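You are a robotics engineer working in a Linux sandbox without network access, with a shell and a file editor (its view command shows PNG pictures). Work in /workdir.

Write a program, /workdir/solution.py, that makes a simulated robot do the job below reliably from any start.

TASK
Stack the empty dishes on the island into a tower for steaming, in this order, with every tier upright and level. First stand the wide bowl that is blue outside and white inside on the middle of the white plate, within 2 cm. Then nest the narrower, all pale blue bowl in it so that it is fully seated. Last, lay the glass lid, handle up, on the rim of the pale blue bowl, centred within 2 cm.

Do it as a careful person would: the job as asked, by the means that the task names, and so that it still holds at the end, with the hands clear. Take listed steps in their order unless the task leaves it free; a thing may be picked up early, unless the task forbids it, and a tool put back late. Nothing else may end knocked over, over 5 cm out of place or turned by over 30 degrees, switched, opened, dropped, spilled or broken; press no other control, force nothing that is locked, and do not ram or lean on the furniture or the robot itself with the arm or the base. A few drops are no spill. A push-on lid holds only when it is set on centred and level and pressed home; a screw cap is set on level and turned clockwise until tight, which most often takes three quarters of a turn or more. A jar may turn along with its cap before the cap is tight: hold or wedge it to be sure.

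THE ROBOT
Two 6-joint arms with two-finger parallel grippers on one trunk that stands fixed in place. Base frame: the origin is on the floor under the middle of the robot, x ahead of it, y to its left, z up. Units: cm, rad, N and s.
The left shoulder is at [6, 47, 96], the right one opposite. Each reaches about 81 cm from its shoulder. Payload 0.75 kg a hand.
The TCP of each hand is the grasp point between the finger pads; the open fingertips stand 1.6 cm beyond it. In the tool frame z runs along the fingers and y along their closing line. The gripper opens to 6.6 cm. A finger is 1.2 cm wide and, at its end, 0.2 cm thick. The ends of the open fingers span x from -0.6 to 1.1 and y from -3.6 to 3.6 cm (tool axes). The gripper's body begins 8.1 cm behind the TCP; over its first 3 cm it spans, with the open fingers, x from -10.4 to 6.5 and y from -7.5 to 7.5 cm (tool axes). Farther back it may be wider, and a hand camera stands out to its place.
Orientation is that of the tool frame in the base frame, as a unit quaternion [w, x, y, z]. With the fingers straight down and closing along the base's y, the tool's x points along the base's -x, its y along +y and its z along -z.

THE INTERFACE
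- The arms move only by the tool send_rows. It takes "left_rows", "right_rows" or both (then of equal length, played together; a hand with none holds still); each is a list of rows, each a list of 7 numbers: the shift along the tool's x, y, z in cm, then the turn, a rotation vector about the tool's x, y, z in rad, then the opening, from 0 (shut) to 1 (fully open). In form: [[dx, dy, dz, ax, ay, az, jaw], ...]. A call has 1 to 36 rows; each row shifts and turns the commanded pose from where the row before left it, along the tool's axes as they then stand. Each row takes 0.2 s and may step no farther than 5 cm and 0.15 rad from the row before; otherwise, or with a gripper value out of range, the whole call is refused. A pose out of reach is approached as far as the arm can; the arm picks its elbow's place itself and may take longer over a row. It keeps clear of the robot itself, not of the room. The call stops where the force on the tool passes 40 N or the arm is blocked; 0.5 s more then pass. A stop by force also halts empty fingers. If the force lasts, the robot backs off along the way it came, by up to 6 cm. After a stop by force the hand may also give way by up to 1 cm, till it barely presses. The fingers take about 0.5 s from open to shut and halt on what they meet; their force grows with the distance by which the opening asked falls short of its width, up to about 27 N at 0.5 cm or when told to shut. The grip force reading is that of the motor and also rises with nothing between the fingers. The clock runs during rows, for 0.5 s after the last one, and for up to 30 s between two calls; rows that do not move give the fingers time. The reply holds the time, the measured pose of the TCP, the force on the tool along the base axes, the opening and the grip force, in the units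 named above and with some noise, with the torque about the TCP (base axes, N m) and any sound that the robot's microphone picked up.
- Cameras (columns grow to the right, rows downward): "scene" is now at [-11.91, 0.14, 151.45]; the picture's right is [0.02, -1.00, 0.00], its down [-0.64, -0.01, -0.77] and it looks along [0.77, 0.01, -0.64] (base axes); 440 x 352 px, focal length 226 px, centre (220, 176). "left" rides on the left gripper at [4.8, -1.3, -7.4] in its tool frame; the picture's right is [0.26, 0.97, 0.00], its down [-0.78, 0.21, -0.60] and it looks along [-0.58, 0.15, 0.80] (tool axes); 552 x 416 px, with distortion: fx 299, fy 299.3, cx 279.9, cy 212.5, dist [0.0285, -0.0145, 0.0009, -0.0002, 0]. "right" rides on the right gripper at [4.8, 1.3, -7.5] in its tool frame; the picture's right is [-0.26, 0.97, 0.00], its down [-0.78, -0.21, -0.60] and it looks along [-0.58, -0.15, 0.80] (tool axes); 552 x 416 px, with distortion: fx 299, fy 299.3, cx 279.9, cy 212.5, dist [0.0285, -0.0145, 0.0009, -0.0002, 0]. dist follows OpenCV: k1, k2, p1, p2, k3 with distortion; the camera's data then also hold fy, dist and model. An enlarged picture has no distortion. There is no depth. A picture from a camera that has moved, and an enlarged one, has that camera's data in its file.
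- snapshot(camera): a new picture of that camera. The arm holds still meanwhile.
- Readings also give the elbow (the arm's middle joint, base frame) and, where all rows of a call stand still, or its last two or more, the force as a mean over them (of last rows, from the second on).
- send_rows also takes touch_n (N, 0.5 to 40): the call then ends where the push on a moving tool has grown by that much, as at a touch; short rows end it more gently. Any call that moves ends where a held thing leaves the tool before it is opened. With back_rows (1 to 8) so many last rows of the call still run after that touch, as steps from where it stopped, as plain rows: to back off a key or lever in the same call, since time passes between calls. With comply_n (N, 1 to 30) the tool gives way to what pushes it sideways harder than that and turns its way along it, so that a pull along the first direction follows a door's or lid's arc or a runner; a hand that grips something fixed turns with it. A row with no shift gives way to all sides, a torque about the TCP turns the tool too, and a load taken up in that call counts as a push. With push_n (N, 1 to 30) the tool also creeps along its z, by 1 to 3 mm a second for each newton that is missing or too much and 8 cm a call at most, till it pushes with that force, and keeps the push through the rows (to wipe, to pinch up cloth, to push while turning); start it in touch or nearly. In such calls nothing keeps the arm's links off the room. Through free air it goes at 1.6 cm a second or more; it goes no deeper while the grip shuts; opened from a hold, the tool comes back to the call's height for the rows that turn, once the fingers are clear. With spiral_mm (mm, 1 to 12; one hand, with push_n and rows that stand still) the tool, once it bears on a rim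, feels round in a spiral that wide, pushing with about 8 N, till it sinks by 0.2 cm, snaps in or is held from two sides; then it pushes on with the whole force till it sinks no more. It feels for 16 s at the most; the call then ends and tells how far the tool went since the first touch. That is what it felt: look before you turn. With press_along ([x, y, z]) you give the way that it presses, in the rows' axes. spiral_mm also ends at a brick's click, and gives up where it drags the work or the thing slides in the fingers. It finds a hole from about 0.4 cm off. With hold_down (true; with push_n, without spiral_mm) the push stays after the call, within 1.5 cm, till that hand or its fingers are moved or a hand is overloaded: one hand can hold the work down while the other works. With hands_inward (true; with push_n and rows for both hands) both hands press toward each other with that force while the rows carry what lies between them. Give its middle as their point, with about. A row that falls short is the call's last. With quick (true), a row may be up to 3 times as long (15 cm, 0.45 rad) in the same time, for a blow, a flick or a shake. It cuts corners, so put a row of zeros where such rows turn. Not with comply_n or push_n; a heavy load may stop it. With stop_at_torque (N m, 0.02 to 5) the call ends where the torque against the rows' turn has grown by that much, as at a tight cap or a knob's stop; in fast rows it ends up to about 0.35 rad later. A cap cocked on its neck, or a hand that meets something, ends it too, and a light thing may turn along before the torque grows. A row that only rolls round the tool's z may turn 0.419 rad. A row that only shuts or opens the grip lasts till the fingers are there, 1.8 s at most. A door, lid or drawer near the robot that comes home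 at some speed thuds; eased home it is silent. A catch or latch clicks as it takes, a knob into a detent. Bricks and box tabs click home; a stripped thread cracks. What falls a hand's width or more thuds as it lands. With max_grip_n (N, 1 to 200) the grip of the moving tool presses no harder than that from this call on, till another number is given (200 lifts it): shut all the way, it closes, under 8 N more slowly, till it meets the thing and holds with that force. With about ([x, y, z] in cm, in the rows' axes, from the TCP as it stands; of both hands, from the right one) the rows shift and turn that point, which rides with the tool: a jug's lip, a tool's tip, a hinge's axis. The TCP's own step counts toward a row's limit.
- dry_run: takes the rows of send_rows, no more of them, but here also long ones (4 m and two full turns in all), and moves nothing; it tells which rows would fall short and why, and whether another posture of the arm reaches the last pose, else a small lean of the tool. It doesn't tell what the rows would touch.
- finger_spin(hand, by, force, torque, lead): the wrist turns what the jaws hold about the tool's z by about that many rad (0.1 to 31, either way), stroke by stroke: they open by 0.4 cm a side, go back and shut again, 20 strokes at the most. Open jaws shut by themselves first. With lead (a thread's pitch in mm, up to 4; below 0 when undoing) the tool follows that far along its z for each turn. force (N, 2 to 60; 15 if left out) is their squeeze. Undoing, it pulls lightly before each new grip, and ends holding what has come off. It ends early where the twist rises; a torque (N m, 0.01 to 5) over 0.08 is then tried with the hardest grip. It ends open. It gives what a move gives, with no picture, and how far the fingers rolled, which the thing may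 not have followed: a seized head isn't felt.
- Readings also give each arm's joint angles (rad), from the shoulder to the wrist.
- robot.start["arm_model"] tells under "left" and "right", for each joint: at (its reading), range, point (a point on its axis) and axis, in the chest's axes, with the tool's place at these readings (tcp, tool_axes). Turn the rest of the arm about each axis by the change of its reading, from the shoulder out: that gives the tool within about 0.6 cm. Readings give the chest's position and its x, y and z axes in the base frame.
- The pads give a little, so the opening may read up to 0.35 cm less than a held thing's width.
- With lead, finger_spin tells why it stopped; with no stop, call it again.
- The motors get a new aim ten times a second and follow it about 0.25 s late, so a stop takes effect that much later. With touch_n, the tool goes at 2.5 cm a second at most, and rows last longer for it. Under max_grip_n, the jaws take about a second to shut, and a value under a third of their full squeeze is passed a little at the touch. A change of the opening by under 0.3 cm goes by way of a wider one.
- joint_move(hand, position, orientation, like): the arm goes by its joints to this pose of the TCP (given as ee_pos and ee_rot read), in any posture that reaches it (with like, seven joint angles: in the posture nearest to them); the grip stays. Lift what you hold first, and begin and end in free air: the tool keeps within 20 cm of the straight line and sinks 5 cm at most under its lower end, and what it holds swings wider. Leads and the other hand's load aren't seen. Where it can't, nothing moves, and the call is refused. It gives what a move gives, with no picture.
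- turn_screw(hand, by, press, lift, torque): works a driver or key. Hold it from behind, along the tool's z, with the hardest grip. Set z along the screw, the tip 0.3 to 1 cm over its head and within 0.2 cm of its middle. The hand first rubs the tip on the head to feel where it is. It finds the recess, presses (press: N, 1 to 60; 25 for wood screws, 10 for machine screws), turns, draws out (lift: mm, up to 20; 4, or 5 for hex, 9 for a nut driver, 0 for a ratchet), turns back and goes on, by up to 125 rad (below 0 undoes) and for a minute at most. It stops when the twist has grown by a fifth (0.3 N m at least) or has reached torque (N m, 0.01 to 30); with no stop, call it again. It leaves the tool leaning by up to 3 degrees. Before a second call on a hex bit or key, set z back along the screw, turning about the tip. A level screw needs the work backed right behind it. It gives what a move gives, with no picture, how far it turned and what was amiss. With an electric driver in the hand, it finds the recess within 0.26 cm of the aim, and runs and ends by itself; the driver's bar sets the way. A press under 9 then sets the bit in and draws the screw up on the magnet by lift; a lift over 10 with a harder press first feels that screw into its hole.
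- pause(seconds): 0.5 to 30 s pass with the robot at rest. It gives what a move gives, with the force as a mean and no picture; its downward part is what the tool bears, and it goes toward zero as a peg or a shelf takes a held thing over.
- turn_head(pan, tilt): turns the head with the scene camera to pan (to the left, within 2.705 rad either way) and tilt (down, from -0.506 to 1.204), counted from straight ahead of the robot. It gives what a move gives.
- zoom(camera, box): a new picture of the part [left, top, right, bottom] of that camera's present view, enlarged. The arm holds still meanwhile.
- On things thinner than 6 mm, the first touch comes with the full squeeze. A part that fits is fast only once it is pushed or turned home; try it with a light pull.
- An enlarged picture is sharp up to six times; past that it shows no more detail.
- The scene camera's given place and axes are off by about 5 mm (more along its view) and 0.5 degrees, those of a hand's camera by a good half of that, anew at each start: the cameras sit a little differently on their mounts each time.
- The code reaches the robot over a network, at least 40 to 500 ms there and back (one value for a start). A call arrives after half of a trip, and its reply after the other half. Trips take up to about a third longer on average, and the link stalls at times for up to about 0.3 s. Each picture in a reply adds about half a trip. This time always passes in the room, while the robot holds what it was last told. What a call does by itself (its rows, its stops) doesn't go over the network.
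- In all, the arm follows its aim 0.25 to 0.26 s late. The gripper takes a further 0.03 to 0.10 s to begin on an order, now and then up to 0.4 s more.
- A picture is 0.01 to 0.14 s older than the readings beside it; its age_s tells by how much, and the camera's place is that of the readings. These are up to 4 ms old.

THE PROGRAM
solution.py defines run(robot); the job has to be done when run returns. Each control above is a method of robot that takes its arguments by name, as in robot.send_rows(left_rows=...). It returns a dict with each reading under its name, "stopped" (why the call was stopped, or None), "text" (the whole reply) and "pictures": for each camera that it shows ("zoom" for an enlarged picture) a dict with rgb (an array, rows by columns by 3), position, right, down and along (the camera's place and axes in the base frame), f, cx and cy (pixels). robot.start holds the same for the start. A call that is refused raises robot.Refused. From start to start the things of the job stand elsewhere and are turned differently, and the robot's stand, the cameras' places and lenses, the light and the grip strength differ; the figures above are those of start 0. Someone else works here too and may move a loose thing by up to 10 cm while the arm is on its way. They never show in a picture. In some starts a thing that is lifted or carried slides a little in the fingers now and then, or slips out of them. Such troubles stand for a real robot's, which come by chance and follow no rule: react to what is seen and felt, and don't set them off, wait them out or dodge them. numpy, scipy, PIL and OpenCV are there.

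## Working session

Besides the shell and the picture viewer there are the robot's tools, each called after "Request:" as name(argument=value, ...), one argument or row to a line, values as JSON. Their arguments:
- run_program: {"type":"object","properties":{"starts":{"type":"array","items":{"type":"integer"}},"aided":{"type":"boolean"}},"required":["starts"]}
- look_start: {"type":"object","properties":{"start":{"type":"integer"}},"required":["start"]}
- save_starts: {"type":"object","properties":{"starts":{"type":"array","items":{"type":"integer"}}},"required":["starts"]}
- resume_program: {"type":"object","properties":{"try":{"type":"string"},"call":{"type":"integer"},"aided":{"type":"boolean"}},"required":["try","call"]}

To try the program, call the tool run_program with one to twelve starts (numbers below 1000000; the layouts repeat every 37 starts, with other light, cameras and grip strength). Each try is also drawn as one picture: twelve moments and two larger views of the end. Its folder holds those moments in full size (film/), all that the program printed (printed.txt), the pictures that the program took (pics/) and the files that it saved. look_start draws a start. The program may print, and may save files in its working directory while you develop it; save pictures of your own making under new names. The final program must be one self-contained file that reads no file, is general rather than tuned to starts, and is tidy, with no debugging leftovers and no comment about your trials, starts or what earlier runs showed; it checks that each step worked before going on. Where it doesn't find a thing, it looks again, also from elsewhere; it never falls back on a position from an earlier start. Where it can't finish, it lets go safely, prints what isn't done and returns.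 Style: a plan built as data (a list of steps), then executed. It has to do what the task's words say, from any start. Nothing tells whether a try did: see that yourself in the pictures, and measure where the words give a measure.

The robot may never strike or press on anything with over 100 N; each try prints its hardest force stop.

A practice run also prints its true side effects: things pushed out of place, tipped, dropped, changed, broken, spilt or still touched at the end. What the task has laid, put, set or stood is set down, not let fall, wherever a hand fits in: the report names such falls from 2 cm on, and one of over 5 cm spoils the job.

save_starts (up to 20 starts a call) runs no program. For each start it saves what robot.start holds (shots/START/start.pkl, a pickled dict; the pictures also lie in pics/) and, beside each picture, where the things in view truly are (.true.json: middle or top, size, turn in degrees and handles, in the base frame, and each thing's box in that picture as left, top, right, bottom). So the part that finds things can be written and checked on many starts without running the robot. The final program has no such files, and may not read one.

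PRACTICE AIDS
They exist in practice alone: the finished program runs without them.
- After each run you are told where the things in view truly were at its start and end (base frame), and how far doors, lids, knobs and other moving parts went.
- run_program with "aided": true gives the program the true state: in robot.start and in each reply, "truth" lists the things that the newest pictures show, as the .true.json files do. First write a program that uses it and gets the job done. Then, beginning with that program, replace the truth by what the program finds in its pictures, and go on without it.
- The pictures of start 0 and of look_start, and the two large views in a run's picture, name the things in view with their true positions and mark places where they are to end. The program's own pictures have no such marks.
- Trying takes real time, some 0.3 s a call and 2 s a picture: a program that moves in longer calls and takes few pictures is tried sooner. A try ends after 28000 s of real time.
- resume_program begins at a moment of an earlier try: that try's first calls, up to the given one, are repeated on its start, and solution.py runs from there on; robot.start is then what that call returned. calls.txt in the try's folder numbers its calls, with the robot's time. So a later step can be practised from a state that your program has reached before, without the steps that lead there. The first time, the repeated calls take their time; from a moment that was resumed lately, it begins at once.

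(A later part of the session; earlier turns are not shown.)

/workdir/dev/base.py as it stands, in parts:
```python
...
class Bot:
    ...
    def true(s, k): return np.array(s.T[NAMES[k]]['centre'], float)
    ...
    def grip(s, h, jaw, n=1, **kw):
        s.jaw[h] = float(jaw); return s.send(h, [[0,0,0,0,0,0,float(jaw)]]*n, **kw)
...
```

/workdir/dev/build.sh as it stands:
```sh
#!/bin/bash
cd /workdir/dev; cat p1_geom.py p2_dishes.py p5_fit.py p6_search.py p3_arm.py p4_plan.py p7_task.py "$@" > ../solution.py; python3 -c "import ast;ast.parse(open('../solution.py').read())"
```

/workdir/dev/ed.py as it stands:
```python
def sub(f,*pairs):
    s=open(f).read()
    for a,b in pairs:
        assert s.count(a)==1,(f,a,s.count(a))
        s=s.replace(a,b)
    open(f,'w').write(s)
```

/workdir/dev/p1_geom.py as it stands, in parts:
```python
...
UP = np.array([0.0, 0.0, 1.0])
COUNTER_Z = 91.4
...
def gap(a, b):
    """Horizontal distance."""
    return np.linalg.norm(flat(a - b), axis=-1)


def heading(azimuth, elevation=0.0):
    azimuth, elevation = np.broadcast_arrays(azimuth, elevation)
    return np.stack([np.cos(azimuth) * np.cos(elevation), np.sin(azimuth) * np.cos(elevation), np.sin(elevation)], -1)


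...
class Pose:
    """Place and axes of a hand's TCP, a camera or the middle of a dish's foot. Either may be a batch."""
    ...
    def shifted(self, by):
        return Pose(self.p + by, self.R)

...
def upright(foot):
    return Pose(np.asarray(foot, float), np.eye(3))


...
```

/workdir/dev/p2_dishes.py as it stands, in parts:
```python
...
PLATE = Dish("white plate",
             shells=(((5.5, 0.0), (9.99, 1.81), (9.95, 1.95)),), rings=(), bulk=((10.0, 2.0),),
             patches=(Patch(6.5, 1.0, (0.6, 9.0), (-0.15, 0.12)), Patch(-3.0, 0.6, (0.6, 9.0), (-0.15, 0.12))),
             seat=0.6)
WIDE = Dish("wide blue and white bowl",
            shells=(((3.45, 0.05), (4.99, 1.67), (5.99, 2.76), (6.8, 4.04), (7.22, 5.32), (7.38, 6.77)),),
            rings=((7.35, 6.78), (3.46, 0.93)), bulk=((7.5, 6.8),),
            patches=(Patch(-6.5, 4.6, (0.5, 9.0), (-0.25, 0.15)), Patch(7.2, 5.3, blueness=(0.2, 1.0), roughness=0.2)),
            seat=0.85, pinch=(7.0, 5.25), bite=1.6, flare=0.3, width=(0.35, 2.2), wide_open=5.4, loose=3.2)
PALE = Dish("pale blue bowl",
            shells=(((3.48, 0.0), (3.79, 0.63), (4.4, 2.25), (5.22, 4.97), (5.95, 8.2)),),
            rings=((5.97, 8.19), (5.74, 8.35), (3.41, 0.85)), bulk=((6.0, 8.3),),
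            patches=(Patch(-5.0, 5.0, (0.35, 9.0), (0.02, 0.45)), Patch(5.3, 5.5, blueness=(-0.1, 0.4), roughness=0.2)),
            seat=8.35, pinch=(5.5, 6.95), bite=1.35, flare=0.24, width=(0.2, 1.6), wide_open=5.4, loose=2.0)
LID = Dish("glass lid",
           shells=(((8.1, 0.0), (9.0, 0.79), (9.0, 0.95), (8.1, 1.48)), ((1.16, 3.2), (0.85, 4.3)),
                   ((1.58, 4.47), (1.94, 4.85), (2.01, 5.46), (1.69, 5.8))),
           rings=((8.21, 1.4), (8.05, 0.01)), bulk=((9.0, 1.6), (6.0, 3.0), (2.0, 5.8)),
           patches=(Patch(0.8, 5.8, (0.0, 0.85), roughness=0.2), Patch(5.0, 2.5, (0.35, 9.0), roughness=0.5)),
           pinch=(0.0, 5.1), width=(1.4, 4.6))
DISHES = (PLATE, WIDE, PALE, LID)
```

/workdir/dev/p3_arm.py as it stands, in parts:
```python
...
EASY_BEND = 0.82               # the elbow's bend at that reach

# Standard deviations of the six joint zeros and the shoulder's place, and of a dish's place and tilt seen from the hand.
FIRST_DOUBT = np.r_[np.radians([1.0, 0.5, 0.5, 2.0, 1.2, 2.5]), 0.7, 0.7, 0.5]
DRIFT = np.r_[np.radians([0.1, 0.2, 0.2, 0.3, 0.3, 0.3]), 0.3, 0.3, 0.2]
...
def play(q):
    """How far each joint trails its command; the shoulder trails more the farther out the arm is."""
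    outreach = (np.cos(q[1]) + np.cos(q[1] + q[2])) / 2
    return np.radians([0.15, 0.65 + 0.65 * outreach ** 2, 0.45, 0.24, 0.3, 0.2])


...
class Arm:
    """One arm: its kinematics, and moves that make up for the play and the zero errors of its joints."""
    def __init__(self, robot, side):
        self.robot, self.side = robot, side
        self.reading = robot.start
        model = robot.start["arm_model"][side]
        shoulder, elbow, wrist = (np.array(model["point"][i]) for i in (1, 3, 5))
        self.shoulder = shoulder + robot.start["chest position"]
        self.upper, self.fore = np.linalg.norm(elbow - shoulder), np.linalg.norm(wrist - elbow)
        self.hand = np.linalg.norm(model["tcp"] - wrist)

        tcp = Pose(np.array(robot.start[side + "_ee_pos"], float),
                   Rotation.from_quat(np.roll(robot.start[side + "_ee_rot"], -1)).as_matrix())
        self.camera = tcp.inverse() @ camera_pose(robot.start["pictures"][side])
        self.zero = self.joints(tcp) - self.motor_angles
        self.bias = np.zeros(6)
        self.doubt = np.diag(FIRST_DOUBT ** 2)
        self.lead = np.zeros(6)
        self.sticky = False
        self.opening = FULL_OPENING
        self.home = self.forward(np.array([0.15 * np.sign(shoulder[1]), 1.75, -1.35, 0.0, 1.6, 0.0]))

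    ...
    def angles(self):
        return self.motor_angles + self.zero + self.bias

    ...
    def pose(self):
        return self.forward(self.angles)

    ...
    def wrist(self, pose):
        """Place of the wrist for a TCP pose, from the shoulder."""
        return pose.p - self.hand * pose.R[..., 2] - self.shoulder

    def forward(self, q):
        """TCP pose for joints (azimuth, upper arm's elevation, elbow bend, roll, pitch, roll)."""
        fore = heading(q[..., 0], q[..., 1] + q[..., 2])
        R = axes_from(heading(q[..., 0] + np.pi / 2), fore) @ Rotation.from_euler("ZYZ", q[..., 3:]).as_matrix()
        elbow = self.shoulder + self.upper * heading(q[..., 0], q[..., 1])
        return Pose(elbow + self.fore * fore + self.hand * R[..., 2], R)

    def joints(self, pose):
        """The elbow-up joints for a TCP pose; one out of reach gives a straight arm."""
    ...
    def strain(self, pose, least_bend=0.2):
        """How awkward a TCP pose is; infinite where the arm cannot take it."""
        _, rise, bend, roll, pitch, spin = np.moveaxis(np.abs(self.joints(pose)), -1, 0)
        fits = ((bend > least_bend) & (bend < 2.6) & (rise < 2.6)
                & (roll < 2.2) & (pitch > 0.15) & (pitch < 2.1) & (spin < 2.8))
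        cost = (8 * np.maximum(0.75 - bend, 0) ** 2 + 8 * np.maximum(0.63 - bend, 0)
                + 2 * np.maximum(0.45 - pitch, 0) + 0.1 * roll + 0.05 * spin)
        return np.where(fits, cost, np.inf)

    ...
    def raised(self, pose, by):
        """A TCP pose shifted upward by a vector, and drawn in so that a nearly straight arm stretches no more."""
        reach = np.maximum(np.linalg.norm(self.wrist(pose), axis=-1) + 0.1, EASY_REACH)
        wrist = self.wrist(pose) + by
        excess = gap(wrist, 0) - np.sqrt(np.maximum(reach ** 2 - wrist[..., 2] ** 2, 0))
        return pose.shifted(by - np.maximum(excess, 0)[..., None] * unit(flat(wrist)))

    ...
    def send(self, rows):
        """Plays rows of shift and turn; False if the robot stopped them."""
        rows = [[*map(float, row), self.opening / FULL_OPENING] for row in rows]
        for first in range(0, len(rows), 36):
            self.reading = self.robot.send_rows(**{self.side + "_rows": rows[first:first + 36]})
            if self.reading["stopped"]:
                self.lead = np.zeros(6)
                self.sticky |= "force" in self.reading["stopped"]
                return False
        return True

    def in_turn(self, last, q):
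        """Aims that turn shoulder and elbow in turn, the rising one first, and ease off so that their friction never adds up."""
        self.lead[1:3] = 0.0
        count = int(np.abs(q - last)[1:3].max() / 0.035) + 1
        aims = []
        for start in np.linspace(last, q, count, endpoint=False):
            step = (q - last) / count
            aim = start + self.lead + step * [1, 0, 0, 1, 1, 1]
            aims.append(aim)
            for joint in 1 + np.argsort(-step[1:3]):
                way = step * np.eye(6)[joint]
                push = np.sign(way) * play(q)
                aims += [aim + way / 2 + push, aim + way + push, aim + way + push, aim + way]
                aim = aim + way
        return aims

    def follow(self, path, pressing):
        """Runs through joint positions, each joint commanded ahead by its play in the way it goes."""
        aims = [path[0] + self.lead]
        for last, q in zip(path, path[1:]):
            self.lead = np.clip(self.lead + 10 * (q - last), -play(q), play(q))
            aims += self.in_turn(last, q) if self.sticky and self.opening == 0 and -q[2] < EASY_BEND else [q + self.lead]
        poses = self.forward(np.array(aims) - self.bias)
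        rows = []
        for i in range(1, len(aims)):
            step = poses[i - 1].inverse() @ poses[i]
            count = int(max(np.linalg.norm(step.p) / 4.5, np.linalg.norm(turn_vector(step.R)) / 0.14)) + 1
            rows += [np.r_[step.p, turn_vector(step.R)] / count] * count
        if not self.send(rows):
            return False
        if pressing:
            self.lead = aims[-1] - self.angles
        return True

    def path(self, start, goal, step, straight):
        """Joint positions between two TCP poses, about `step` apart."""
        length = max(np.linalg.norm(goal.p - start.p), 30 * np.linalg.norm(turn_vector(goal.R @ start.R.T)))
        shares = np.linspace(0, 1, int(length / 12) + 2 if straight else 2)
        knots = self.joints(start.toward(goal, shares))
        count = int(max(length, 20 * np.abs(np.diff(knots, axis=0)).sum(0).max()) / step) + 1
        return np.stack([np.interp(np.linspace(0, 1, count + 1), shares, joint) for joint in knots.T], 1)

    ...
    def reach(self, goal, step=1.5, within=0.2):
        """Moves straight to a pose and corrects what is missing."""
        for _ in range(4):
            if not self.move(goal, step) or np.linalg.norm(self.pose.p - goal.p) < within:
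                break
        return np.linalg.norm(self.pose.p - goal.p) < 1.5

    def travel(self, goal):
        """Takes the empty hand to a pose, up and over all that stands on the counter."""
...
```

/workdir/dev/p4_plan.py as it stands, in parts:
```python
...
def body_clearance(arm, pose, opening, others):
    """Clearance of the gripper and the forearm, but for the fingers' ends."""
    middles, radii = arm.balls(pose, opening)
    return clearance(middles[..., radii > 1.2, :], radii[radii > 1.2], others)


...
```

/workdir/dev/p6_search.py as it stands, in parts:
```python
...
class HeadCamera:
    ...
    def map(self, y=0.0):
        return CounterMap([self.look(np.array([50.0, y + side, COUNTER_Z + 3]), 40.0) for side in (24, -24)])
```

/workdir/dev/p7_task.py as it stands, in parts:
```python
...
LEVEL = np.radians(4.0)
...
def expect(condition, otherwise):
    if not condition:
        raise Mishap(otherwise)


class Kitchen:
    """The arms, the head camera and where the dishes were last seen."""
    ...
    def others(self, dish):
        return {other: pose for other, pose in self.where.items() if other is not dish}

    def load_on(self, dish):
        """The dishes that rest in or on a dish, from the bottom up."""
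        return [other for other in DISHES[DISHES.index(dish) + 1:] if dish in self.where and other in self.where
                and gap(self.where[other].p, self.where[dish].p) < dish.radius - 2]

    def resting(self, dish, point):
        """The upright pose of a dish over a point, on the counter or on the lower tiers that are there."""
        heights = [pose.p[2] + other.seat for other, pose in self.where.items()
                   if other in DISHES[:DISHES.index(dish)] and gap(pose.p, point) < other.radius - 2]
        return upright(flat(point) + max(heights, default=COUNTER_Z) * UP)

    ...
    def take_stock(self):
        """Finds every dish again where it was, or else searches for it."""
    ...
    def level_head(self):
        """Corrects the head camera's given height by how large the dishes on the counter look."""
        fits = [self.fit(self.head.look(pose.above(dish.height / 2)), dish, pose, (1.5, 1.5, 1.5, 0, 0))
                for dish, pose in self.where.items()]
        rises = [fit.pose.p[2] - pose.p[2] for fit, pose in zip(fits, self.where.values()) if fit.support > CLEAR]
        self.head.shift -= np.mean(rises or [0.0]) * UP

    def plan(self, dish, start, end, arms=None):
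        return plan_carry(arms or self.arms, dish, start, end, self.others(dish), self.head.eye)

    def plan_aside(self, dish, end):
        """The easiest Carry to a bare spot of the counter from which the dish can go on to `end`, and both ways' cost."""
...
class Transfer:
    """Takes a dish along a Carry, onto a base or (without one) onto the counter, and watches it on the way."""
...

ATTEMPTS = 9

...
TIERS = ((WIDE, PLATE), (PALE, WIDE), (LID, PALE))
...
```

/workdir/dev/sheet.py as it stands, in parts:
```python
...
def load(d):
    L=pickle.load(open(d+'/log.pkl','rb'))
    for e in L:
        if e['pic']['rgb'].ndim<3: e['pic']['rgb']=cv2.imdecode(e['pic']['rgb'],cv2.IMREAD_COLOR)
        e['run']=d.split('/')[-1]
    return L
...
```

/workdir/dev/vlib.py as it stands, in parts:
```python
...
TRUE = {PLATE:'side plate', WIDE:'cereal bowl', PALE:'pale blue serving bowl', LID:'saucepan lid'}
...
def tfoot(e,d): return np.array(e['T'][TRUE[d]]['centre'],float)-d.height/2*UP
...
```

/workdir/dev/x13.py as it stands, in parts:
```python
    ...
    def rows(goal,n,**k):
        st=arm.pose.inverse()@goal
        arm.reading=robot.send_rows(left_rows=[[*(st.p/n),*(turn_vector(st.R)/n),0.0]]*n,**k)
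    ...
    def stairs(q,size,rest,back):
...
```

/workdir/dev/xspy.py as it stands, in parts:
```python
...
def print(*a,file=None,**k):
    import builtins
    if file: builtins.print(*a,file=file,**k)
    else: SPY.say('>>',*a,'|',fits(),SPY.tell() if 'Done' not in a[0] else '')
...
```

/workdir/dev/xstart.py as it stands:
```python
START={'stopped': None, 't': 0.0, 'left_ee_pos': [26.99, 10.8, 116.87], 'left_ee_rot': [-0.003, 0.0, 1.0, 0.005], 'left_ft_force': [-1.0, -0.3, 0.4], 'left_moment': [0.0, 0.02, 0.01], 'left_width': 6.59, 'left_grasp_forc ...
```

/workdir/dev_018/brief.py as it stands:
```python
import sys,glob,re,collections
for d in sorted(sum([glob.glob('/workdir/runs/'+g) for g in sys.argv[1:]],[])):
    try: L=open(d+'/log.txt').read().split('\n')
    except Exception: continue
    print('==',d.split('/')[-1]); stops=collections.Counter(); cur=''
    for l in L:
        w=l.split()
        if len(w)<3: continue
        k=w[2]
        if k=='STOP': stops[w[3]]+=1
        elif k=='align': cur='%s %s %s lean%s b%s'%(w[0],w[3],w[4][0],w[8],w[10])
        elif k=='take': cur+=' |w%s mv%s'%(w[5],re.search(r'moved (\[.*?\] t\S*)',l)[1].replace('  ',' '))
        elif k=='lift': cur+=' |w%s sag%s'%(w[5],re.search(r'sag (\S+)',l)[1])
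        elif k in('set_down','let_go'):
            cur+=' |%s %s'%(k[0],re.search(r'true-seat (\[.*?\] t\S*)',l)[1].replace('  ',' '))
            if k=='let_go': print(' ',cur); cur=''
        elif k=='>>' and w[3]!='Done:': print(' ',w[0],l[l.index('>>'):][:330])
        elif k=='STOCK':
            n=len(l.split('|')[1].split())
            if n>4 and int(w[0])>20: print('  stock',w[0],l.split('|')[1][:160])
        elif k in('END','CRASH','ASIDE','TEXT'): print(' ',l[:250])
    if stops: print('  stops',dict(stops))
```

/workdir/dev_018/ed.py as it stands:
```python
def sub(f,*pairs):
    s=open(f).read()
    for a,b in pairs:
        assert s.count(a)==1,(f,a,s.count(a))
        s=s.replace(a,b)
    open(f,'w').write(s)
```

```bash
cd /workdir/dev
cat t_plan.py; python3 brief.py '018*' | grep -E "==|stops|b0\.[5-7]|>0\.[5-7]" | cut -c1-140
```

```text
from vlib import *
for s in range(37):
    T={}
    for c in ['scene','left','right']:
        for t in json.load(open(f'../shots/{s}/pics/000_{c}.true.json'))['things']: T[t['name']]=t
    rb=types.SimpleNamespace(start=pickle.load(open(f'../shots/{s}/start.pkl','rb')))
    k=Kitchen(rb); k.where={d:upright([*T[n]['centre'][:2],COUNTER_Z]) for d,n in TRUE.items()}
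    o=[];t0=time.time()
    for d,base in TIERS:
        end=k.resting(d,k.where[base].p); c=k.plan(d,k.where[d],end)
        if c: o.append('%s %.1f lean%3.0f b%.2f>%.2f h%.0f L%d'%(c.arm.side[0],c.cost,np.degrees(np.arcsin(c.grip.R[1,2])),-c.arm.joints(c.start@c.grip)[2],-c.arm.joints(c.end@c.grip)[2],c.height,len(plan_looks(c.arm,d,c.start@c.grip,k.where))))
        else: o.append('NONE')
        k.where[d]=end
    print(s,' | '.join(o),'%.1f'%(time.time()-t0))
== 018_start0
  24 cere r lean5 b0.71>1.22 |w1.10 mv[-0.4 0.1 0. ] t1 |w1.07 sag3 |s [-0.1 0.4 0.1] t2 |l [-0.2 0.5 -0. ] t0
  68 cere l lean45 b0.82>0.64 |w1.29 mv[0.2 0.3 0.2] t4 |w1.05 sag12 |s [ 0.1 -0.1 0.1] t1 |l [ 0.1 -0.1 0. ] t0
  111 pale l lean-55 b0.78>0.66 |w1.28 mv[0.2 0.9 0.2] t4 |w1.26 sag3 |s [ 0.2 -0.1 0. ] t0 |l [ 0. -0.1 0. ] t0
  152 sauc r lean-60 b0.70>0.74 |w3.98 mv[-0.2 0.3 0. ] t0 |w4.00 sag2 |s [-0.2 0.3 -0. ] t0 |l [-0.2 0.3 -0. ] t0
  195 sauc l lean-70 b0.69>0.67 |w3.72 mv[-0.1 0.1 0. ] t0 |w3.72 sag0 |s [-0.9 0.  0.8] t1 |l [-0.9 0.1 0. ] t0
== 018_start11
  22 cere l lean-45 b0.64>0.87 |w1.20 mv[-0.2 0.1 0.1] t1 |w1.18 sag15 |s [-0.2 -0.1 0. ] t0 |l [-0.2 -0.1 0. ] t0
  67 pale l lean0 b0.82>0.69 |w0.36 mv[-0.6 0.4 0.2] t4 |w0.36 sag5 |s [0.2 0. 0. ] t1 |l [0.1 0. 0. ] t0
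  105 sauc r lean-70 b0.87>0.66 |w3.74 mv[-0.2 0.  0. ] t0 |w3.74 sag1 |s [-0.1 0.  0.1] t1 |l [0. 0.1 0. ] t0
  stops {'bring_cere': 1}
== 018_start15
  24 cere r lean-5 b0.74>0.78 |l [ 4.6 -8.5 -0. ] t0
  46 cere l lean-25 b0.67>1.05 |w1.11 mv[ 0. -0.4 0. ] t1 |w1.00 sag9 |s [-0.1 -0.2 0.4] t1 |l [ 0. -0.1 0. ] t0
  94 pale l lean-10 b0.88>0.72 |w0.36 mv[ 0.2 -0.4 0.1] t2 |w0.36 sag4 |s [0.1 0.1 0. ] t1 |l [0.1 0. 0. ] t0
  134 sauc r lean-35 b0.75>0.71 |w3.79 mv[ 0. -0.2 0.1] t0 |w3.77 sag1 |s [-0.1 0.8 -0. ] t0 |l [-0.1 0.8 -0. ] t0
  178 sauc l lean-40 b0.80>0.78 |w3.72 mv[0.1 0. 0. ] t0 |w3.73 sag0 |s [-0.5 -0.2 0.1] t0 |l [-0.5 -0.3 0. ] t0
== 018_start19
  22 cere r lean0 b1.27>0.68 |l [-21.3 -30.2 -0.6] t0
  44 cere r lean0 b1.66>0.69 |w1.03 mv[-0.9 -0.5 0.2] t2 |w1.03 sag1 |s [-0.3 0.  0.1] t2 |l [-0.2 0.1 0. ] t0
  86 pale l lean-40 b1.08>0.71 |w0.57 mv[0.3 0. 0.1] t2 |w0.57 sag3 |s [ 0.2 -0.1 0. ] t1 |l [ 0.1 -0.1 0. ] t0
  124 sauc r lean50 b0.81>0.75 |w3.91 mv[-0.1 0.  0. ] t0 |w3.89 sag0 |s [-0.3 0.  0. ] t1 |l [-0.3 0.  0. ] t0
== 018_start26
  24 cere r lean5 b0.81>0.77 |w1.09 mv[-0.5 0.3 0.2] t3 |w1.00 sag5 |s [-1.3 -0.1 -0. ] t0 |l [-1.3 -0.1 -0. ] t0
  67 cere l lean50 b0.90>0.60 |w1.42 mv[0.3 0.5 0.2] t3 |w1.42 sag2 |s [-0.6 0.1 0.1] t1 |l [-0.6 0.  0. ] t0
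  119 pale l lean-55 b0.93>0.58 |w1.23 mv[0. 0.6 0.1] t4 |w1.22 sag3 |s [0.3 0. 0.1] t2 |l [ 0.1 -0.1 0. ] t0
  162 sauc r lean-60 b0.55>0.75 |w3.87 mv[-0.1 0.1 0. ] t0 |l [-2.06 -0.96 0. ] t0
  216 sauc r lean-60 b0.68>0.75 |w3.87 mv[-0.2 0.2 0. ] t0 |w3.87 sag2 |s [-0.9 -0.6 -0. ] t0 |l [-0.9 -0.6 -0. ] t0
  265 sauc l lean-70 b0.76>0.54 |w3.67 mv[0.2 0.1 0. ] t0 |w3.67 sag1 |s [ 0. -0.2 0. ] t0 |l [ 0. -0.1 0. ] t0
  stops {'bring_cere': 1, 'lift_sauc': 14}
== 018_start3
  39 cere l lean-45 b0.66>1.43 |w1.35 mv[0. 0. 0.] t0 |w1.21 sag15 |s [ 0. -0.3 0.1] t1 |l [ 0. -0.4 0. ] t0
  83 pale l lean0 b1.19>0.71 |w0.48 mv[ 0.3 -0.3 0. ] t0 |w0.48 sag4 |s [ 0.1 -0.1 0.1] t2 |l [ 0. -0.1 0. ] t0
  122 sauc r lean-50 b0.75>0.91 |w3.69 mv[-0.1 0.2 0. ] t0 |w3.67 sag1 |s [-0.9 -0.4 -0. ] t0 |l [-0.9 -0.4 -0. ] t0
== 018_start38
  22 cere l lean-50 b0.65>0.64 |w1.48 mv[-0.4 0.3 0.1] t2 |l [ 0.09 -1.62 0. ] t0
  67 cere l lean-50 b0.64>0.62 |w1.41 mv[-0.2 0.7 0. ] t1 |l [-0.15 1.35 0. ] t0
  119 cere l lean-45 b0.75>0.64 |w1.27 mv[0.1 0. 0. ] t0 |w1.15 sag12 |s [-0.2 -0.2 0.1] t1 |l [-0.2 -0.3 0. ] t0
  163 pale l lean-50 b1.04>0.68 |w0.79 mv[ 0.6 -0.2 0.1] t4 |w0.47 sag10 |w0.47 sag4 |l [-1.04 -1.06 0.05] t0
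  220 pale l lean-45 b0.86>0.68 |w0.77 mv[0.5 0. 0.1] t2 |w0.74 sag2 |s [0.1 0.1 0. ] t2 |l [0.1 0. 0. ] t0
  262 sauc r lean-55 b0.70>0.84 |w3.65 mv[-0.2 0.3 0. ] t0 |w3.65 sag2 |s [ 0.3 -1.  0.3] t1 |l [ 0.2 -1. -0. ] t0
  303 sauc l lean-60 b0.89>0.66 |w3.64 mv[0.3 0. 0.1] t0 |l [-19. -10.7 -9.8] t0
  332 sauc l lean-60 b0.88>0.65 |w3.63 mv[0.2 0.1 0.1] t0 |w3.63 sag1 |s [-0.8 0.1 0.5] t0 |l [-0.8 0.1 0. ] t0
  stops {'lift_cere': 23, 'bring_pale': 6, 'lift_pale': 2, 'lift_sauc': 1}
== 018_start6
  65 pale r lean35 b0.66>0.77 |w0.59 mv[0.5 0.2 0. ] t1 |w0.58 sag2 |s [0.1 0.1 0. ] t1 |l [0.1 0.1 0. ] t0
  110 sauc r lean-40 b1.25>0.64 |w3.71 mv[0. 0.1 0. ] t0 |w3.71 sag1 |s [0. 0.1 0. ] t0 |l [0. 0.1 0. ] t0
```

```bash
cd /workdir/dev; cat vlib.py | head -30; cat > t_plan2.py <<'E'
from vlib import *
import sys
from multiprocessing import Pool
def strain(self, pose, least_bend=0.2):
    _, rise, bend, roll, pitch, spin = np.moveaxis(np.abs(self.joints(pose)), -1, 0)
    fits = ((bend > least_bend) & (bend < 2.6) & (rise < 2.6) & (roll < 2.2) & (pitch > 0.15) & (pitch < 2.1) & (spin < 2.8))
    cost = (8 * np.maximum(0.95 - bend, 0) ** 2 + 10 * np.maximum(0.8 - bend, 0) + 2 * np.maximum(0.45 - pitch, 0) + 0.1 * roll + 0.05 * spin)
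    return np.where(fits, cost, np.inf)
Arm.strain=strain
def one(s):
    T={}
    for c in ['scene','left','right']:
        for t in json.load(open(f'../shots/{s}/pics/000_{c}.true.json'))['things']: T[t['name']]=t
    rb=types.SimpleNamespace(start=pickle.load(open(f'../shots/{s}/start.pkl','rb')))
    k=Kitchen(rb); k.where={d:upright([*T[n]['centre'][:2],COUNTER_Z]) for d,n in TRUE.items()}
    o=[]
    for d,base in TIERS:
        end=k.resting(d,k.where[base].p); c=k.plan(d,k.where[d],end)
        if c: o.append('%s %.1f l%3.0f b%.2f>%.2f r%.1f'%(c.arm.side[0],c.cost,np.degrees(np.arcsin(c.grip.R[1,2])),-c.arm.joints(c.start@c.grip)[2],-c.arm.joints(c.end@c.grip)[2],min(body_clearance(c.arm,p@c.grip,3.,k.others(d)) for p in(c.start,c.end))))
        else: o.append('NONE')
        k.where[d]=end
    return '%d %s %s'%(s,k.where[PLATE].p[:2].round(),' | '.join(o))
with Pool(6) as p: print('\n'.join(p.map(one,range(37))))
E
nproc; python3 t_plan2.py
```

```text
import sys,glob,pickle,re,time,types,json
from sheet import load, sheet
exec(''.join(open('/workdir/dev/'+f).read() for f in ['p1_geom.py','p2_dishes.py','p5_fit.py','p6_search.py','p3_arm.py','p4_plan.py','p7_task.py']))
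np.set_printoptions(precision=2,suppress=True,linewidth=200)
TRUE = {PLATE:'side plate', WIDE:'cereal bowl', PALE:'pale blue serving bowl', LID:'saucepan lid'}
KEY = {v[:4]:k for k,v in TRUE.items()}
RB=types.SimpleNamespace(start=pickle.load(open('/workdir/shots/0/start.pkl','rb')))
ARMS={s:Arm(RB,s) for s in ('left','right')}
def V(e): return View(e['pic'],camera_pose(e['pic']))
def tfoot(e,d): return np.array(e['T'][TRUE[d]]['centre'],float)-d.height/2*UP
def armat(e,side):
    a=ARMS[side]; a.reading=e['r']; return a
def draw(view,dish,pose,im=None,col=(255,0,0),scale=2,balls=None,others=()):
    if im is None: im=cv2.resize(view.rgb.astype(np.uint8),None,fx=scale,fy=scale,interpolation=cv2.INTER_CUBIC)
    P,_=edges(view,dish,pose)
    seen=np.ones(len(P),bool)
    if balls is not None and len(P): seen&=~hidden(P,view.eye,*balls)
    for o,op in others: seen&=~walled_off(P,view.eye,o.shells,op)
    for u in view.pixels(P[seen]): cv2.circle(im,tuple(int(x*16) for x in (u+.5)*scale-.5),24,col,-1,cv2.LINE_AA,4)
    return im
2
0 [66.  5.] NONE | l 5.7 l-55 b1.45>0.69 r0.4 | NONE
1 [67. 10.] l 4.8 l-55 b0.70>0.81 r1.7 | l 4.1 l-55 b1.60>0.83 r0.4 | NONE
2 [49.  5.] r 1.3 l 30 b1.82>0.86 r3.9 | l 1.2 l-15 b1.68>0.85 r2.2 | r 1.6 l-55 b1.18>0.83 r3.5
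3 [46. 15.] l 1.8 l-40 b0.85>1.26 r3.4 | l 0.9 l  0 b1.57>0.91 r2.4 | r 5.7 l-70 b0.95>0.61 r0.9
4 [44.  5.] r 0.8 l 15 b1.91>0.83 r4.4 | l 0.9 l  0 b1.73>0.91 r2.4 | r 1.3 l 50 b1.38>0.89 r2.9
5 [44. 10.] r 1.5 l 35 b2.05>0.86 r3.7 | l 0.9 l -5 b1.70>0.99 r2.3 | r 1.8 l-60 b1.20>0.86 r2.6
6 [55. -7.] r 0.7 l 20 b2.07>0.85 r4.2 | r 2.9 l 45 b0.87>1.11 r1.0 | r 1.3 l-45 b1.31>0.86 r5.2
7 [43.  5.] r 0.8 l 15 b1.91>0.84 r4.4 | l 0.9 l  0 b1.74>0.93 r2.4 | r 1.3 l-45 b0.91>0.82 r5.2
8 [60. 15.] l 1.1 l-25 b0.87>0.91 r4.1 | l 1.6 l-25 b1.91>0.88 r1.9 | NONE
9 [51.  5.] r 1.7 l 35 b1.98>0.84 r3.7 | l 1.3 l-15 b1.70>0.80 r2.2 | r 1.8 l-60 b1.25>0.83 r2.6
10 [53.  5.] l 1.7 l-30 b0.83>1.00 r1.8 | l 1.6 l-25 b1.68>0.84 r1.9 | r 2.5 l-65 b1.19>0.83 r1.8
11 [55.  8.] l 3.4 l-55 b0.78>1.05 r1.7 | l 1.4 l-20 b1.56>0.83 r2.1 | r 5.9 l-70 b0.86>0.60 r0.9
12 [50. -4.] r 0.6 l 10 b1.79>0.91 r4.5 | l 2.6 l-40 b1.75>0.86 r1.3 | r 1.1 l-45 b1.06>0.95 r5.2
13 [55.  7.] l 1.9 l-35 b0.83>1.09 r1.6 | l 1.6 l-25 b1.63>0.84 r1.9 | r 4.7 l-70 b1.01>0.68 r0.9
14 [50. 20.] l 0.5 l -5 b1.01>1.02 r4.5 | l 0.8 l  0 b1.48>0.94 r2.4 | l 1.5 l-55 b0.84>1.44 r2.9
15 [56. 12.] l 5.9 l-55 b0.61>1.10 r1.5 | l 1.3 l-20 b1.63>0.92 r2.1 | NONE
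16 [55.  7.] l 2.5 l-50 b0.84>0.92 r2.7 | l 1.7 l-25 b1.63>0.81 r1.9 | r 4.2 l-70 b1.07>0.73 r0.9
17 [ 44. -15.] r 0.4 l  0 b1.90>1.24 r4.6 | r 1.1 l 10 b0.84>1.30 r2.3 | r 0.7 l-30 b0.89>1.25 r6.2
18 [50.  6.] r 1.6 l 35 b2.05>0.80 r3.7 | l 1.2 l-15 b1.65>0.82 r2.2 | r 1.9 l-60 b0.93>0.84 r2.6
19 [55. -2.] r 1.1 l 25 b2.05>0.86 r4.1 | l 3.1 l-45 b1.77>0.83 r1.0 | r 1.5 l-55 b1.29>0.90 r3.5
20 [51. -7.] r 0.5 l  0 b2.10>0.89 r4.6 | r 3.2 l 45 b0.85>1.29 r1.0 | r 1.1 l-40 b1.00>0.94 r5.9
21 [66.  9.] l 7.1 l-55 b0.55>0.84 r1.6 | l 4.2 l-55 b1.70>0.85 r0.4 | NONE
22 [ 50. -10.] r 0.5 l  0 b1.88>0.92 r4.6 | r 2.8 l 40 b0.81>1.23 r1.3 | r 0.8 l-35 b1.14>0.93 r6.0
23 [64. 18.] l 1.0 l  0 b0.95>0.82 r4.6 | l 1.8 l-30 b1.98>0.86 r1.7 | l 2.5 l-60 b0.77>1.10 r2.6
24 [65. 19.] l 1.0 l-20 b1.36>0.80 r4.2 | l 2.0 l-30 b1.98>0.80 r1.7 | NONE
25 [50. -3.] r 0.6 l 10 b1.80>0.87 r4.5 | l 2.3 l-35 b1.76>0.81 r1.5 | r 1.2 l 45 b1.12>0.90 r4.0
26 [65.  3.] NONE | l 6.9 l 60 b1.51>0.68 r0.3 | NONE
27 [ 55. -11.] r 0.5 l 10 b1.82>0.89 r4.5 | r 2.2 l 35 b0.83>1.03 r1.5 | r 1.0 l-40 b0.94>0.83 r5.9
28 [47. -5.] r 0.5 l  5 b1.89>0.92 r4.5 | l 2.2 l-35 b1.77>0.81 r1.5 | r 0.9 l-35 b1.24>0.86 r6.0
29 [56.  7.] l 1.5 l-35 b0.80>0.84 r3.7 | l 1.9 l-30 b2.01>0.83 r1.7 | r 5.3 l-70 b1.14>0.64 r0.9
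30 [58. 14.] l 0.9 l-15 b0.96>0.89 r2.6 | l 1.4 l-20 b1.65>0.85 r2.1 | NONE
31 [50.  5.] r 1.5 l 35 b2.03>0.83 r3.7 | l 1.2 l-15 b1.70>0.87 r2.2 | r 1.8 l-60 b1.15>0.88 r2.6
32 [54. 16.] l 0.5 l -5 b1.27>0.93 r4.5 | l 1.0 l-10 b1.70>0.88 r2.3 | NONE
33 [50. -5.] r 0.6 l  5 b1.76>0.86 r4.5 | l 2.8 l-40 b1.73>0.80 r1.3 | r 1.1 l-40 b0.98>0.87 r5.9
34 [53.  5.] r 2.0 l 40 b1.66>0.82 r3.4 | l 1.6 l-25 b1.67>0.84 r1.9 | r 2.5 l-65 b1.05>0.83 r1.8
35 [53.  9.] l 1.2 l-25 b0.82>0.91 r3.1 | l 1.2 l-15 b1.68>0.87 r2.2 | r 4.6 l-70 b1.30>0.69 r0.9
36 [62. 10.] l 2.6 l-45 b0.82>0.82 r1.4 | l 2.6 l-35 b1.59>0.79 r1.5 | NONE
```

```bash
cd /workdir/dev; cp p3_arm.py p3_arm_old.py; python3 - <<'E'
from ed import sub
s=open('p3_arm.py').read()
a=s.index("    def in_turn(self"); b=s.index("        poses = self.forward(np.array(aims) - self.bias)")
s=s[:a]+'''    def stairs(self, last, q):
        """Aims between two joint positions by which shoulder and elbow rise together and then sink together.

        In a nearly straight arm that bears a load, the friction of the two would read as a stopping force
        if they pulled against each other.
        """
        shoulder, elbow = (q - last)[1:3]
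        moves = abs(shoulder) > P['dead']
        escort = moves * (P['k'] * abs(shoulder) + P['m'])
        top = last + (q - last) / 2
        top[1:3] = last[1:3] + ([shoulder, max(elbow, escort)] if shoulder > 0 else [0.0, max(elbow + escort, 0.0)])
        aims = []
        for way, start, end in ((1, last, top), (-1, top, q)):
            if way * (end - start)[2] > 0:
                for joint, share in ((1, P['ease']), (2, 1.0)) if way * self.lead[2] < play(q)[2] else ():
                    self.lead[joint] = share * way * play(q)[joint]
                    aims.append(start + self.lead)
                self.lead[1] = way * play(q)[1] * (1.0 if moves and way * shoulder > 0 else P['ease'])
            aims.append(end + self.lead)
        return aims

    def follow(self, path, pressing):
        """Runs through joint positions, each joint commanded ahead by its play in the way it goes."""
        aims = [path[0] + self.lead]
        for last, q in zip(path, path[1:]):
            wary = self.opening == 0 and -max(last[2], q[2]) < EASY_BEND and P['on']
            self.lead = np.clip(self.lead + 10 * (q - last) * [1, not wary, not wary, 1, 1, 1], -play(q), play(q))
            aims += self.stairs(last, q) if wary else [q + self.lead]
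'''+s[b:]
s=s.replace('''                self.lead = np.zeros(6)
                self.sticky |= "force" in self.reading["stopped"]
''','''                self.lead = -SAG * (self.opening == 0)
''').replace("        self.sticky = False\n","").replace("\n# Standard deviations of the six","SAG = np.radians([0, 1.0, 0, 0, 0, 0])     # how far the joints give under a dish's weight\nP=dict(on=1,dead=0.004,k=0.4,m=0.006,ease=0.3)\n\n# Standard deviations of the six")
open('p3_arm.py','w').write(s)
E
cat > x16.py <<'E'

import pickle, types
np.set_printoptions(precision=2, suppress=True, linewidth=200)
def run(robot):
    out=open('log.txt','w'); stops=[]
    arm=Arm(types.SimpleNamespace(start=START),'left'); arm.reading=robot.start; arm.opening=0
    class R:
        def send_rows(s,**k):
            r=robot.send_rows(**k); s.n+=1
            if r['stopped']:
                arm.reading=r; f=np.array(r['left_ft_force']); t=np.cross(arm.wrist(arm.pose)/100,f)@heading(arm.angles[0]+np.pi/2)
                stops.append('%s b%.2f dev%.1f'%(s.tag,-arm.angles[2],np.degrees(t/124)))
            return r
    arm.robot=rb=R(); rb.n=0; rb.tag='init'
    base=arm.raised(arm.pose,5*UP); inward=-heading(arm.angles[0]); side=heading(arm.angles[0]+np.pi/2)
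    def at(b):
        d=np.arange(-6,20,0.02); q=arm.joints(Pose(base.p+d[:,None]*inward,np.broadcast_to(base.R,(len(d),3,3))))
        return arm.forward(q[np.abs(q[:,2]+b).argmin()])
    rng=np.random.default_rng(1); base0=dict(P)
    for name,b,par in VARIANTS:
        P.update(base0); rb.tag='prep'; arm.reach(at(0.85),1.0); P.update(par); stops.clear(); errs=[]; rb.n=0; t0=arm.reading['t']
        A=at(b)
        for tag,goal,step in [('out',A,1.5),('down',arm.raised(A,-4*UP).shifted(-1.4*inward),0.8)]+[('fix',A.shifted(-4*UP-1.4*inward+rng.normal(size=3)*0.3),0.6) for _ in range(3)]+[('up',A,0.8),('side',A.shifted(6*side+0.3*inward),1.5),('in',at(0.85),1.5)]:
            rb.tag=tag; arm.reach(goal,step,0.3); errs.append(np.linalg.norm(arm.pose.p-goal.p))
        print(name,b,'calls',rb.n,'t %.0f'%(arm.reading['t']-t0),'err',np.array(errs).round(1),'w',arm.width,len(stops),stops[:7],file=out,flush=True)
E
cat > x16v.py <<'E'
VARIANTS=[('B',0.68,{}),('B',0.6,{}),('B',0.52,{}),('plain',0.68,dict(on=0)),('plain',0.6,dict(on=0))]
E
cat p1_geom.py p3_arm.py xstart.py x16v.py x16.py > ../solution.py
```

```text
(no output)
```

Request:
resume_program(
  try="024_start38",
  call=115,
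)

```text
start 38: the program ran to its end; ended at 420 s after 111 calls; force stops 4, the hardest at 40 N; side effects: spare bowl is still touched; picture: runs/027_start38/film.png
truly, at the start (base frame, cm): cereal bowl middle [47.4, -14.6, 94.8], turned -172.0 degrees; side plate middle [66.9, 10.3, 92.4], turned 4.0 degrees; pale blue serving bowl middle [53.0, 28.6, 95.6], turned -90.0 degrees; spare bowl top [47.4, -14.6, 92.2], turned -172.0 degrees; saucepan lid middle [69.0, -11.4, 94.3], turned -90.0 degrees; vent key middle [43.1, -25.2, 92.0], slid to -0.0 (shut 0.0, open 0.2)
truly, at the end (base frame, cm): cereal bowl middle [57.8, 1.1, 106.8], turned -137.0 degrees; side plate middle [67.1, 10.3, 92.4], turned 2.0 degrees; pale blue serving bowl middle [53.0, 28.6, 95.6], turned -90.0 degrees; spare bowl top [58.6, 1.0, 104.3], turned -137.0 degrees; saucepan lid middle [69.0, -11.4, 94.3], turned -90.0 degrees; skillet middle [53.3, -52.4, 100.5], turned 100.0 degrees; island spoon drawer middle [55.4, 6.0, 75.5], slid to 0.0 (shut 0.0, open 36.0); near burner grate middle [56.8, -52.1, 94.1], turned -90.0 degrees
truly, parts that move: vent key slides from 0 (shut) to 2 (open) mm: -0 at the start, -0 to -0 on the way, -0 at the end; island spoon drawer slides from 0 (shut) to 360 (open) mm: 0 at the start, 0 to 0 on the way, 0 at the end; downdraft vent slides from 0 (shut) to 200 (open) mm: -0 at the start, -0 to -0 on the way, -0 at the end
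```

```bash
cat /workdir/runs/027_start38/log.txt
```

```text
B 0.68 calls 18 t 50 err [0.2 0.2 0.2 0.2 0.3 0.2 0.1 0.5] w 1.06 0 []
B 0.6 calls 20 t 52 err [0.1 0.1 0.3 0.2 0.3 0.1 0.2 0.2] w 0.98 0 []
B 0.52 calls 28 t 68 err [0.9 0.2 0.3 0.7 0.5 0.2 0.1 0.2] w 0.9 1 ['fix b0.57 dev0.1']
plain 0.68 calls 16 t 18 err [0.1 0.1 0.2 0.2 0.3 0.4 0.  0.3] w 0.85 0 []
plain 0.6 calls 17 t 19 err [0.2 0.1 0.1 0.2 0.3 0.2 0.1 0.2] w 0.85 3 ['down b0.64 dev0.0', 'fix b0.62 dev-0.1', 'in b0.67 dev-0.1']
```

```bash
cd /workdir/dev; python3 - <<'E'
from vlib import *
L=pickle.load(open('../runs/024_start38/log.pkl','rb'))
for e in L:
    if e['tag']=='stock' and e['n'] in (149,216,296,452) or e['n'] in(182,186,190): print(e['n'],[ (TRUE[d][:4],tfoot(e,d)) for d in DISHES])
E
sed -n 58,70p ../runs/024_start38/log.txt | cut -c1-100 >/dev/null
```

```text
149 [('side', array([67.1, 10.3, 91.4])), ('cere', array([67.4, 10.1, 92. ])), ('pale', array([53.  , 28.6 , 91.45])), ('sauc', array([ 69. , -11.4,  91.4]))]
216 [('side', array([67. , 10.4, 91.4])), ('cere', array([64.6, 13.1, 92. ])), ('pale', array([64.7 , 13.2 , 92.85])), ('sauc', array([ 69. , -11.4,  91.4]))]
296 [('side', array([67. , 10.4, 91.4])), ('cere', array([64.6, 13.2, 92. ])), ('pale', array([64.7 , 13.2 , 92.85])), ('sauc', array([ 64.8,  13. , 101.2]))]
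452 [('side', array([67. , 10.4, 91.4])), ('cere', array([67.4,  9.9, 92. ])), ('pale', array([45.  , 20.4 , 91.45])), ('sauc', array([47.5, -0.3, 91.4]))]
```

```bash
cd /workdir/dev; python3 - <<'E'
from ed import sub
s=open('p3_arm.py').read()
a=s.index("    def stairs(self"); b=s.index("        poses = self.forward(np.array(aims) - self.bias)")
s=s[:a]+'''    def stairs(self, last, q):
        """Aims between two joint positions by which shoulder and elbow first rise together and then sink together.

        In a nearly straight arm with a load, their friction reads as a stopping force if they pull against each other.
        """
        shoulder, elbow = (q - last)[1:3]
        moves = abs(shoulder) > 0.004
        escort = moves * (0.4 * abs(shoulder) + 0.006)
        top = (last + q) / 2
        top[1:3] = last[1:3] + ([shoulder, max(elbow, escort)] if shoulder > 0 else [0.0, max(elbow + escort, 0.0)])
        aims = []
        for way, start, end in ((1, last, top), (-1, top, q)):
            rise = way * (end - start)[2]
            if rise > 0:
                if way * self.lead[2] < 0.9 * play(q)[2]:
                    for joint, share in ((1, 0.3), (2, 1.0)):
                        self.lead[joint] = share * way * play(q)[joint]
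                        aims.append(start + self.lead)
                self.lead[1] = (1.0 if moves and way * shoulder > 0 else 0.3) * way * play(q)[1]
            aims += list(np.linspace(start, end, int(rise / 0.025) + 2)[1:] + self.lead)
        return aims

    def follow(self, path, pressing):
        """Runs through joint positions, each joint commanded ahead by its play in the way it goes."""
        aims = [path[0] + self.lead]
        for last, q in zip(path, path[1:]):
            wary = self.opening == 0 and -max(last[2], q[2]) < self.wary_bend
            self.lead = np.clip(self.lead + 10 * (q - last) * [1, not wary, not wary, 1, 1, 1], -play(q), play(q))
            aims += self.stairs(last, q) if wary else [q + self.lead]
'''+s[b:]
open('p3_arm.py','w').write(s)
sub('p3_arm.py',
("P=dict(on=1,dead=0.004,k=0.4,m=0.006,ease=0.3)\n",""),
("        self.lead = np.zeros(6)\n        self.opening","        self.lead = np.zeros(6)\n        self.wary_bend = 0.66\n        self.opening"),
('''            self.reading = self.robot.send_rows(**{self.side + "_rows": rows[first:first + 36]})
            if self.reading["stopped"]:
                self.lead = -SAG * (self.opening == 0)
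''','''            self.reading = self.robot.send_rows(**{self.side + "_rows": rows[first:first + 36]})
            if self.reading["stopped"]:
                self.lead = -SAG * (self.opening == 0)
                if "force" in self.reading["stopped"]:
                    self.wary_bend = EASY_BEND
'''),
('''        cost = (8 * np.maximum(0.75 - bend, 0) ** 2 + 8 * np.maximum(0.63 - bend, 0)''','''        cost = (8 * np.maximum(0.9 - bend, 0) ** 2 + 6 * np.maximum(0.78 - bend, 0)'''))
s=open('p7_task.py').read()
a=s.index("ATTEMPTS = 9"); b=s.index("def run(robot)")
s=s[:a]+'''ATTEMPTS = 12
BASES = {WIDE: PLATE, PALE: WIDE, LID: PALE}


def park_arms(kitchen):
    for arm in kitchen.arms:
        expect(arm.travel(arm.home), f"the {arm.side} arm cannot be parked")


def find_dishes(kitchen):
    kitchen.take_stock()
    kitchen.level_head()
    kitchen.take_stock()


def sits(kitchen, dish, within):
    pose = kitchen.where[dish]
    return gap(pose.p, kitchen.where[BASES[dish]].p) < within and pose.tilt < LEVEL


def next_transfer(kitchen, dish, fussy):
    """The Transfer that brings a dish nearer to its base.

    What lies in the way is put aside first. Where one arm does not easily reach both places, the dish goes by way of the counter.
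    """
    base = BASES[dish]
    in_the_way = [other for other in kitchen.load_on(base) + kitchen.load_on(dish) if other is not dish]
    moved = max(in_the_way, key=DISHES.index, default=dish)
    end = kitchen.resting(moved, kitchen.where[base].p)
    carry = None if in_the_way else kitchen.plan(dish, kitchen.where[dish], end)
    aside, cost = kitchen.plan_aside(moved, end) if carry is None or carry.cost > 3.5 else (None, np.inf)
    if carry and carry.cost < cost + 1.0:
        return Transfer(kitchen, dish, carry, base, fussy)
    expect(aside, f"no arm can take the {moved.name} where it has to go")
    return Transfer(kitchen, moved, aside, None, fussy)


def stack(kitchen, top):
    """Builds the tower up to a dish, and sets again any tier that does not sit level and centred."""
    for attempt in range(ATTEMPTS + 1):
        fussy = attempt < 5
        amiss = [dish for dish in DISHES[1:DISHES.index(top) + 1]
                 if not sits(kitchen, dish, 1.2 if fussy and dish is top else 1.7)]
        if not amiss:
            return
        expect(attempt < ATTEMPTS, f"the {amiss[0].name} does not come to sit level and centred")
        next_transfer(kitchen, amiss[0], fussy).run()
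        kitchen.take_stock()


PLAN = [
    ("park the arms", park_arms),
    ("find the dishes", find_dishes),
    ("stand the wide bowl on the plate", stack, WIDE),
    ("nest the pale bowl in the wide bowl", stack, PALE),
    ("lay the lid on the pale bowl", stack, LID),
]


'''+s[b:]
open('p7_task.py','w').write(s)
sub('t_plan.py',("for d,base in TIERS:","for d,base in BASES.items():"))
E
./build.sh xspy.py; time python3 t_plan.py | awk '{print}' | cut -c1-120 | grep -E "NONE|b0\.[4-6]|>0\.[4-6]"
```

```text
0 NONE | l 5.0 lean-55 b1.45>0.69 h102 L24 | NONE 0.5
1 l 4.0 lean-55 b0.70>0.81 h97 L22 | l 4.0 lean-50 b1.65>0.74 h102 L24 | NONE 0.5
3 l 1.6 lean-35 b0.79>1.32 h96 L24 | l 0.8 lean  0 b1.57>0.91 h102 L23 | r 4.6 lean-70 b0.95>0.61 h104 L17 0.5
8 l 1.0 lean-20 b0.79>0.91 h96 L20 | l 1.5 lean-25 b1.91>0.88 h102 L24 | NONE 0.5
11 l 3.0 lean-50 b0.72>0.97 h96 L22 | l 1.4 lean-20 b1.56>0.83 h102 L24 | r 4.7 lean-70 b0.86>0.60 h104 L17 0.5
13 l 1.7 lean-30 b0.77>0.98 h96 L24 | l 1.5 lean-20 b1.61>0.78 h102 L24 | r 3.9 lean-70 b1.01>0.68 h104 L17 0.5
15 l 4.8 lean-55 b0.61>0.89 h96 L20 | l 1.2 lean-15 b1.48>0.80 h102 L24 | NONE 0.5
21 l 5.6 lean-55 b0.55>0.84 h96 L20 | l 3.8 lean-50 b1.64>0.76 h102 L24 | NONE 0.5
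24 l 0.9 lean-20 b1.36>0.80 h96 L24 | l 1.9 lean-30 b1.98>0.80 h102 L24 | NONE 0.5
26 NONE | l 5.8 lean-55 b1.45>0.61 h102 L24 | NONE 0.5
29 l 1.3 lean-35 b0.80>0.84 h96 L24 | l 1.9 lean-30 b2.01>0.83 h102 L24 | r 4.3 lean-70 b1.14>0.64 h104 L16 0.5
30 l 0.8 lean-10 b0.87>0.77 h96 L21 | l 1.3 lean-20 b1.65>0.85 h102 L24 | NONE 0.5
32 l 0.5 lean -5 b1.20>0.93 h96 L24 | l 1.0 lean-10 b1.70>0.88 h102 L24 | NONE 0.5
35 l 1.1 lean-25 b0.82>0.91 h96 L24 | l 1.2 lean-15 b1.68>0.87 h102 L24 | r 3.8 lean-70 b0.99>0.69 h104 L16 0.5
36 l 2.4 lean-40 b0.79>0.86 h96 L24 | l 2.3 lean-35 b1.59>0.79 h102 L24 | NONE 0.5
real	0m19.891s
user	0m19.951s
sys	0m0.051s
```

Request:
run_program(
  starts=[38],
  aided=true,
)

```text
start 38: the program ran to its end; ended at 585 s after 363 calls; force stops 7, the hardest at 40 N; side effects: none; picture: runs/028_start38/film.png
truly, at the start (base frame, cm): cereal bowl middle [47.4, -14.6, 94.8], turned -172.0 degrees; side plate middle [66.9, 10.3, 92.4], turned 4.0 degrees; pale blue serving bowl middle [53.0, 28.6, 95.6], turned -90.0 degrees; spare bowl top [47.4, -14.6, 92.2], turned -172.0 degrees; saucepan lid middle [69.0, -11.4, 94.3], turned -90.0 degrees; vent key middle [43.1, -25.2, 92.0], slid to -0.0 (shut 0.0, open 0.2)
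truly, at the end (base frame, cm): cereal bowl middle [66.6, 10.0, 95.4], turned -109.0 degrees; side plate middle [66.9, 10.3, 92.4], turned 4.0 degrees; pale blue serving bowl middle [66.7, 10.1, 97.0], turned -26.0 degrees; spare bowl top [66.6, 10.0, 92.8], turned -109.0 degrees; saucepan lid middle [66.6, 10.0, 104.1], turned 50.0 degrees; skillet middle [53.3, -52.4, 100.5], turned 100.0 degrees; near burner grate middle [56.8, -52.1, 94.1], turned -90.0 degrees
truly, parts that move: vent key slides from 0 (shut) to 2 (open) mm: -0 at the start, -0 to -0 on the way, -0 at the end; island spoon drawer slides from 0 (shut) to 360 (open) mm: 0 at the start, 0 to 0 on the way, 0 at the end; downdraft vent slides from 0 (shut) to 200 (open) mm: -0 at the start, -0 to -0 on the way, -0 at the end; island utensil drawer slides from 0 (shut) to 360 (open) mm: 0 at the start, 0 to 0 on the way, 0 at the end
```

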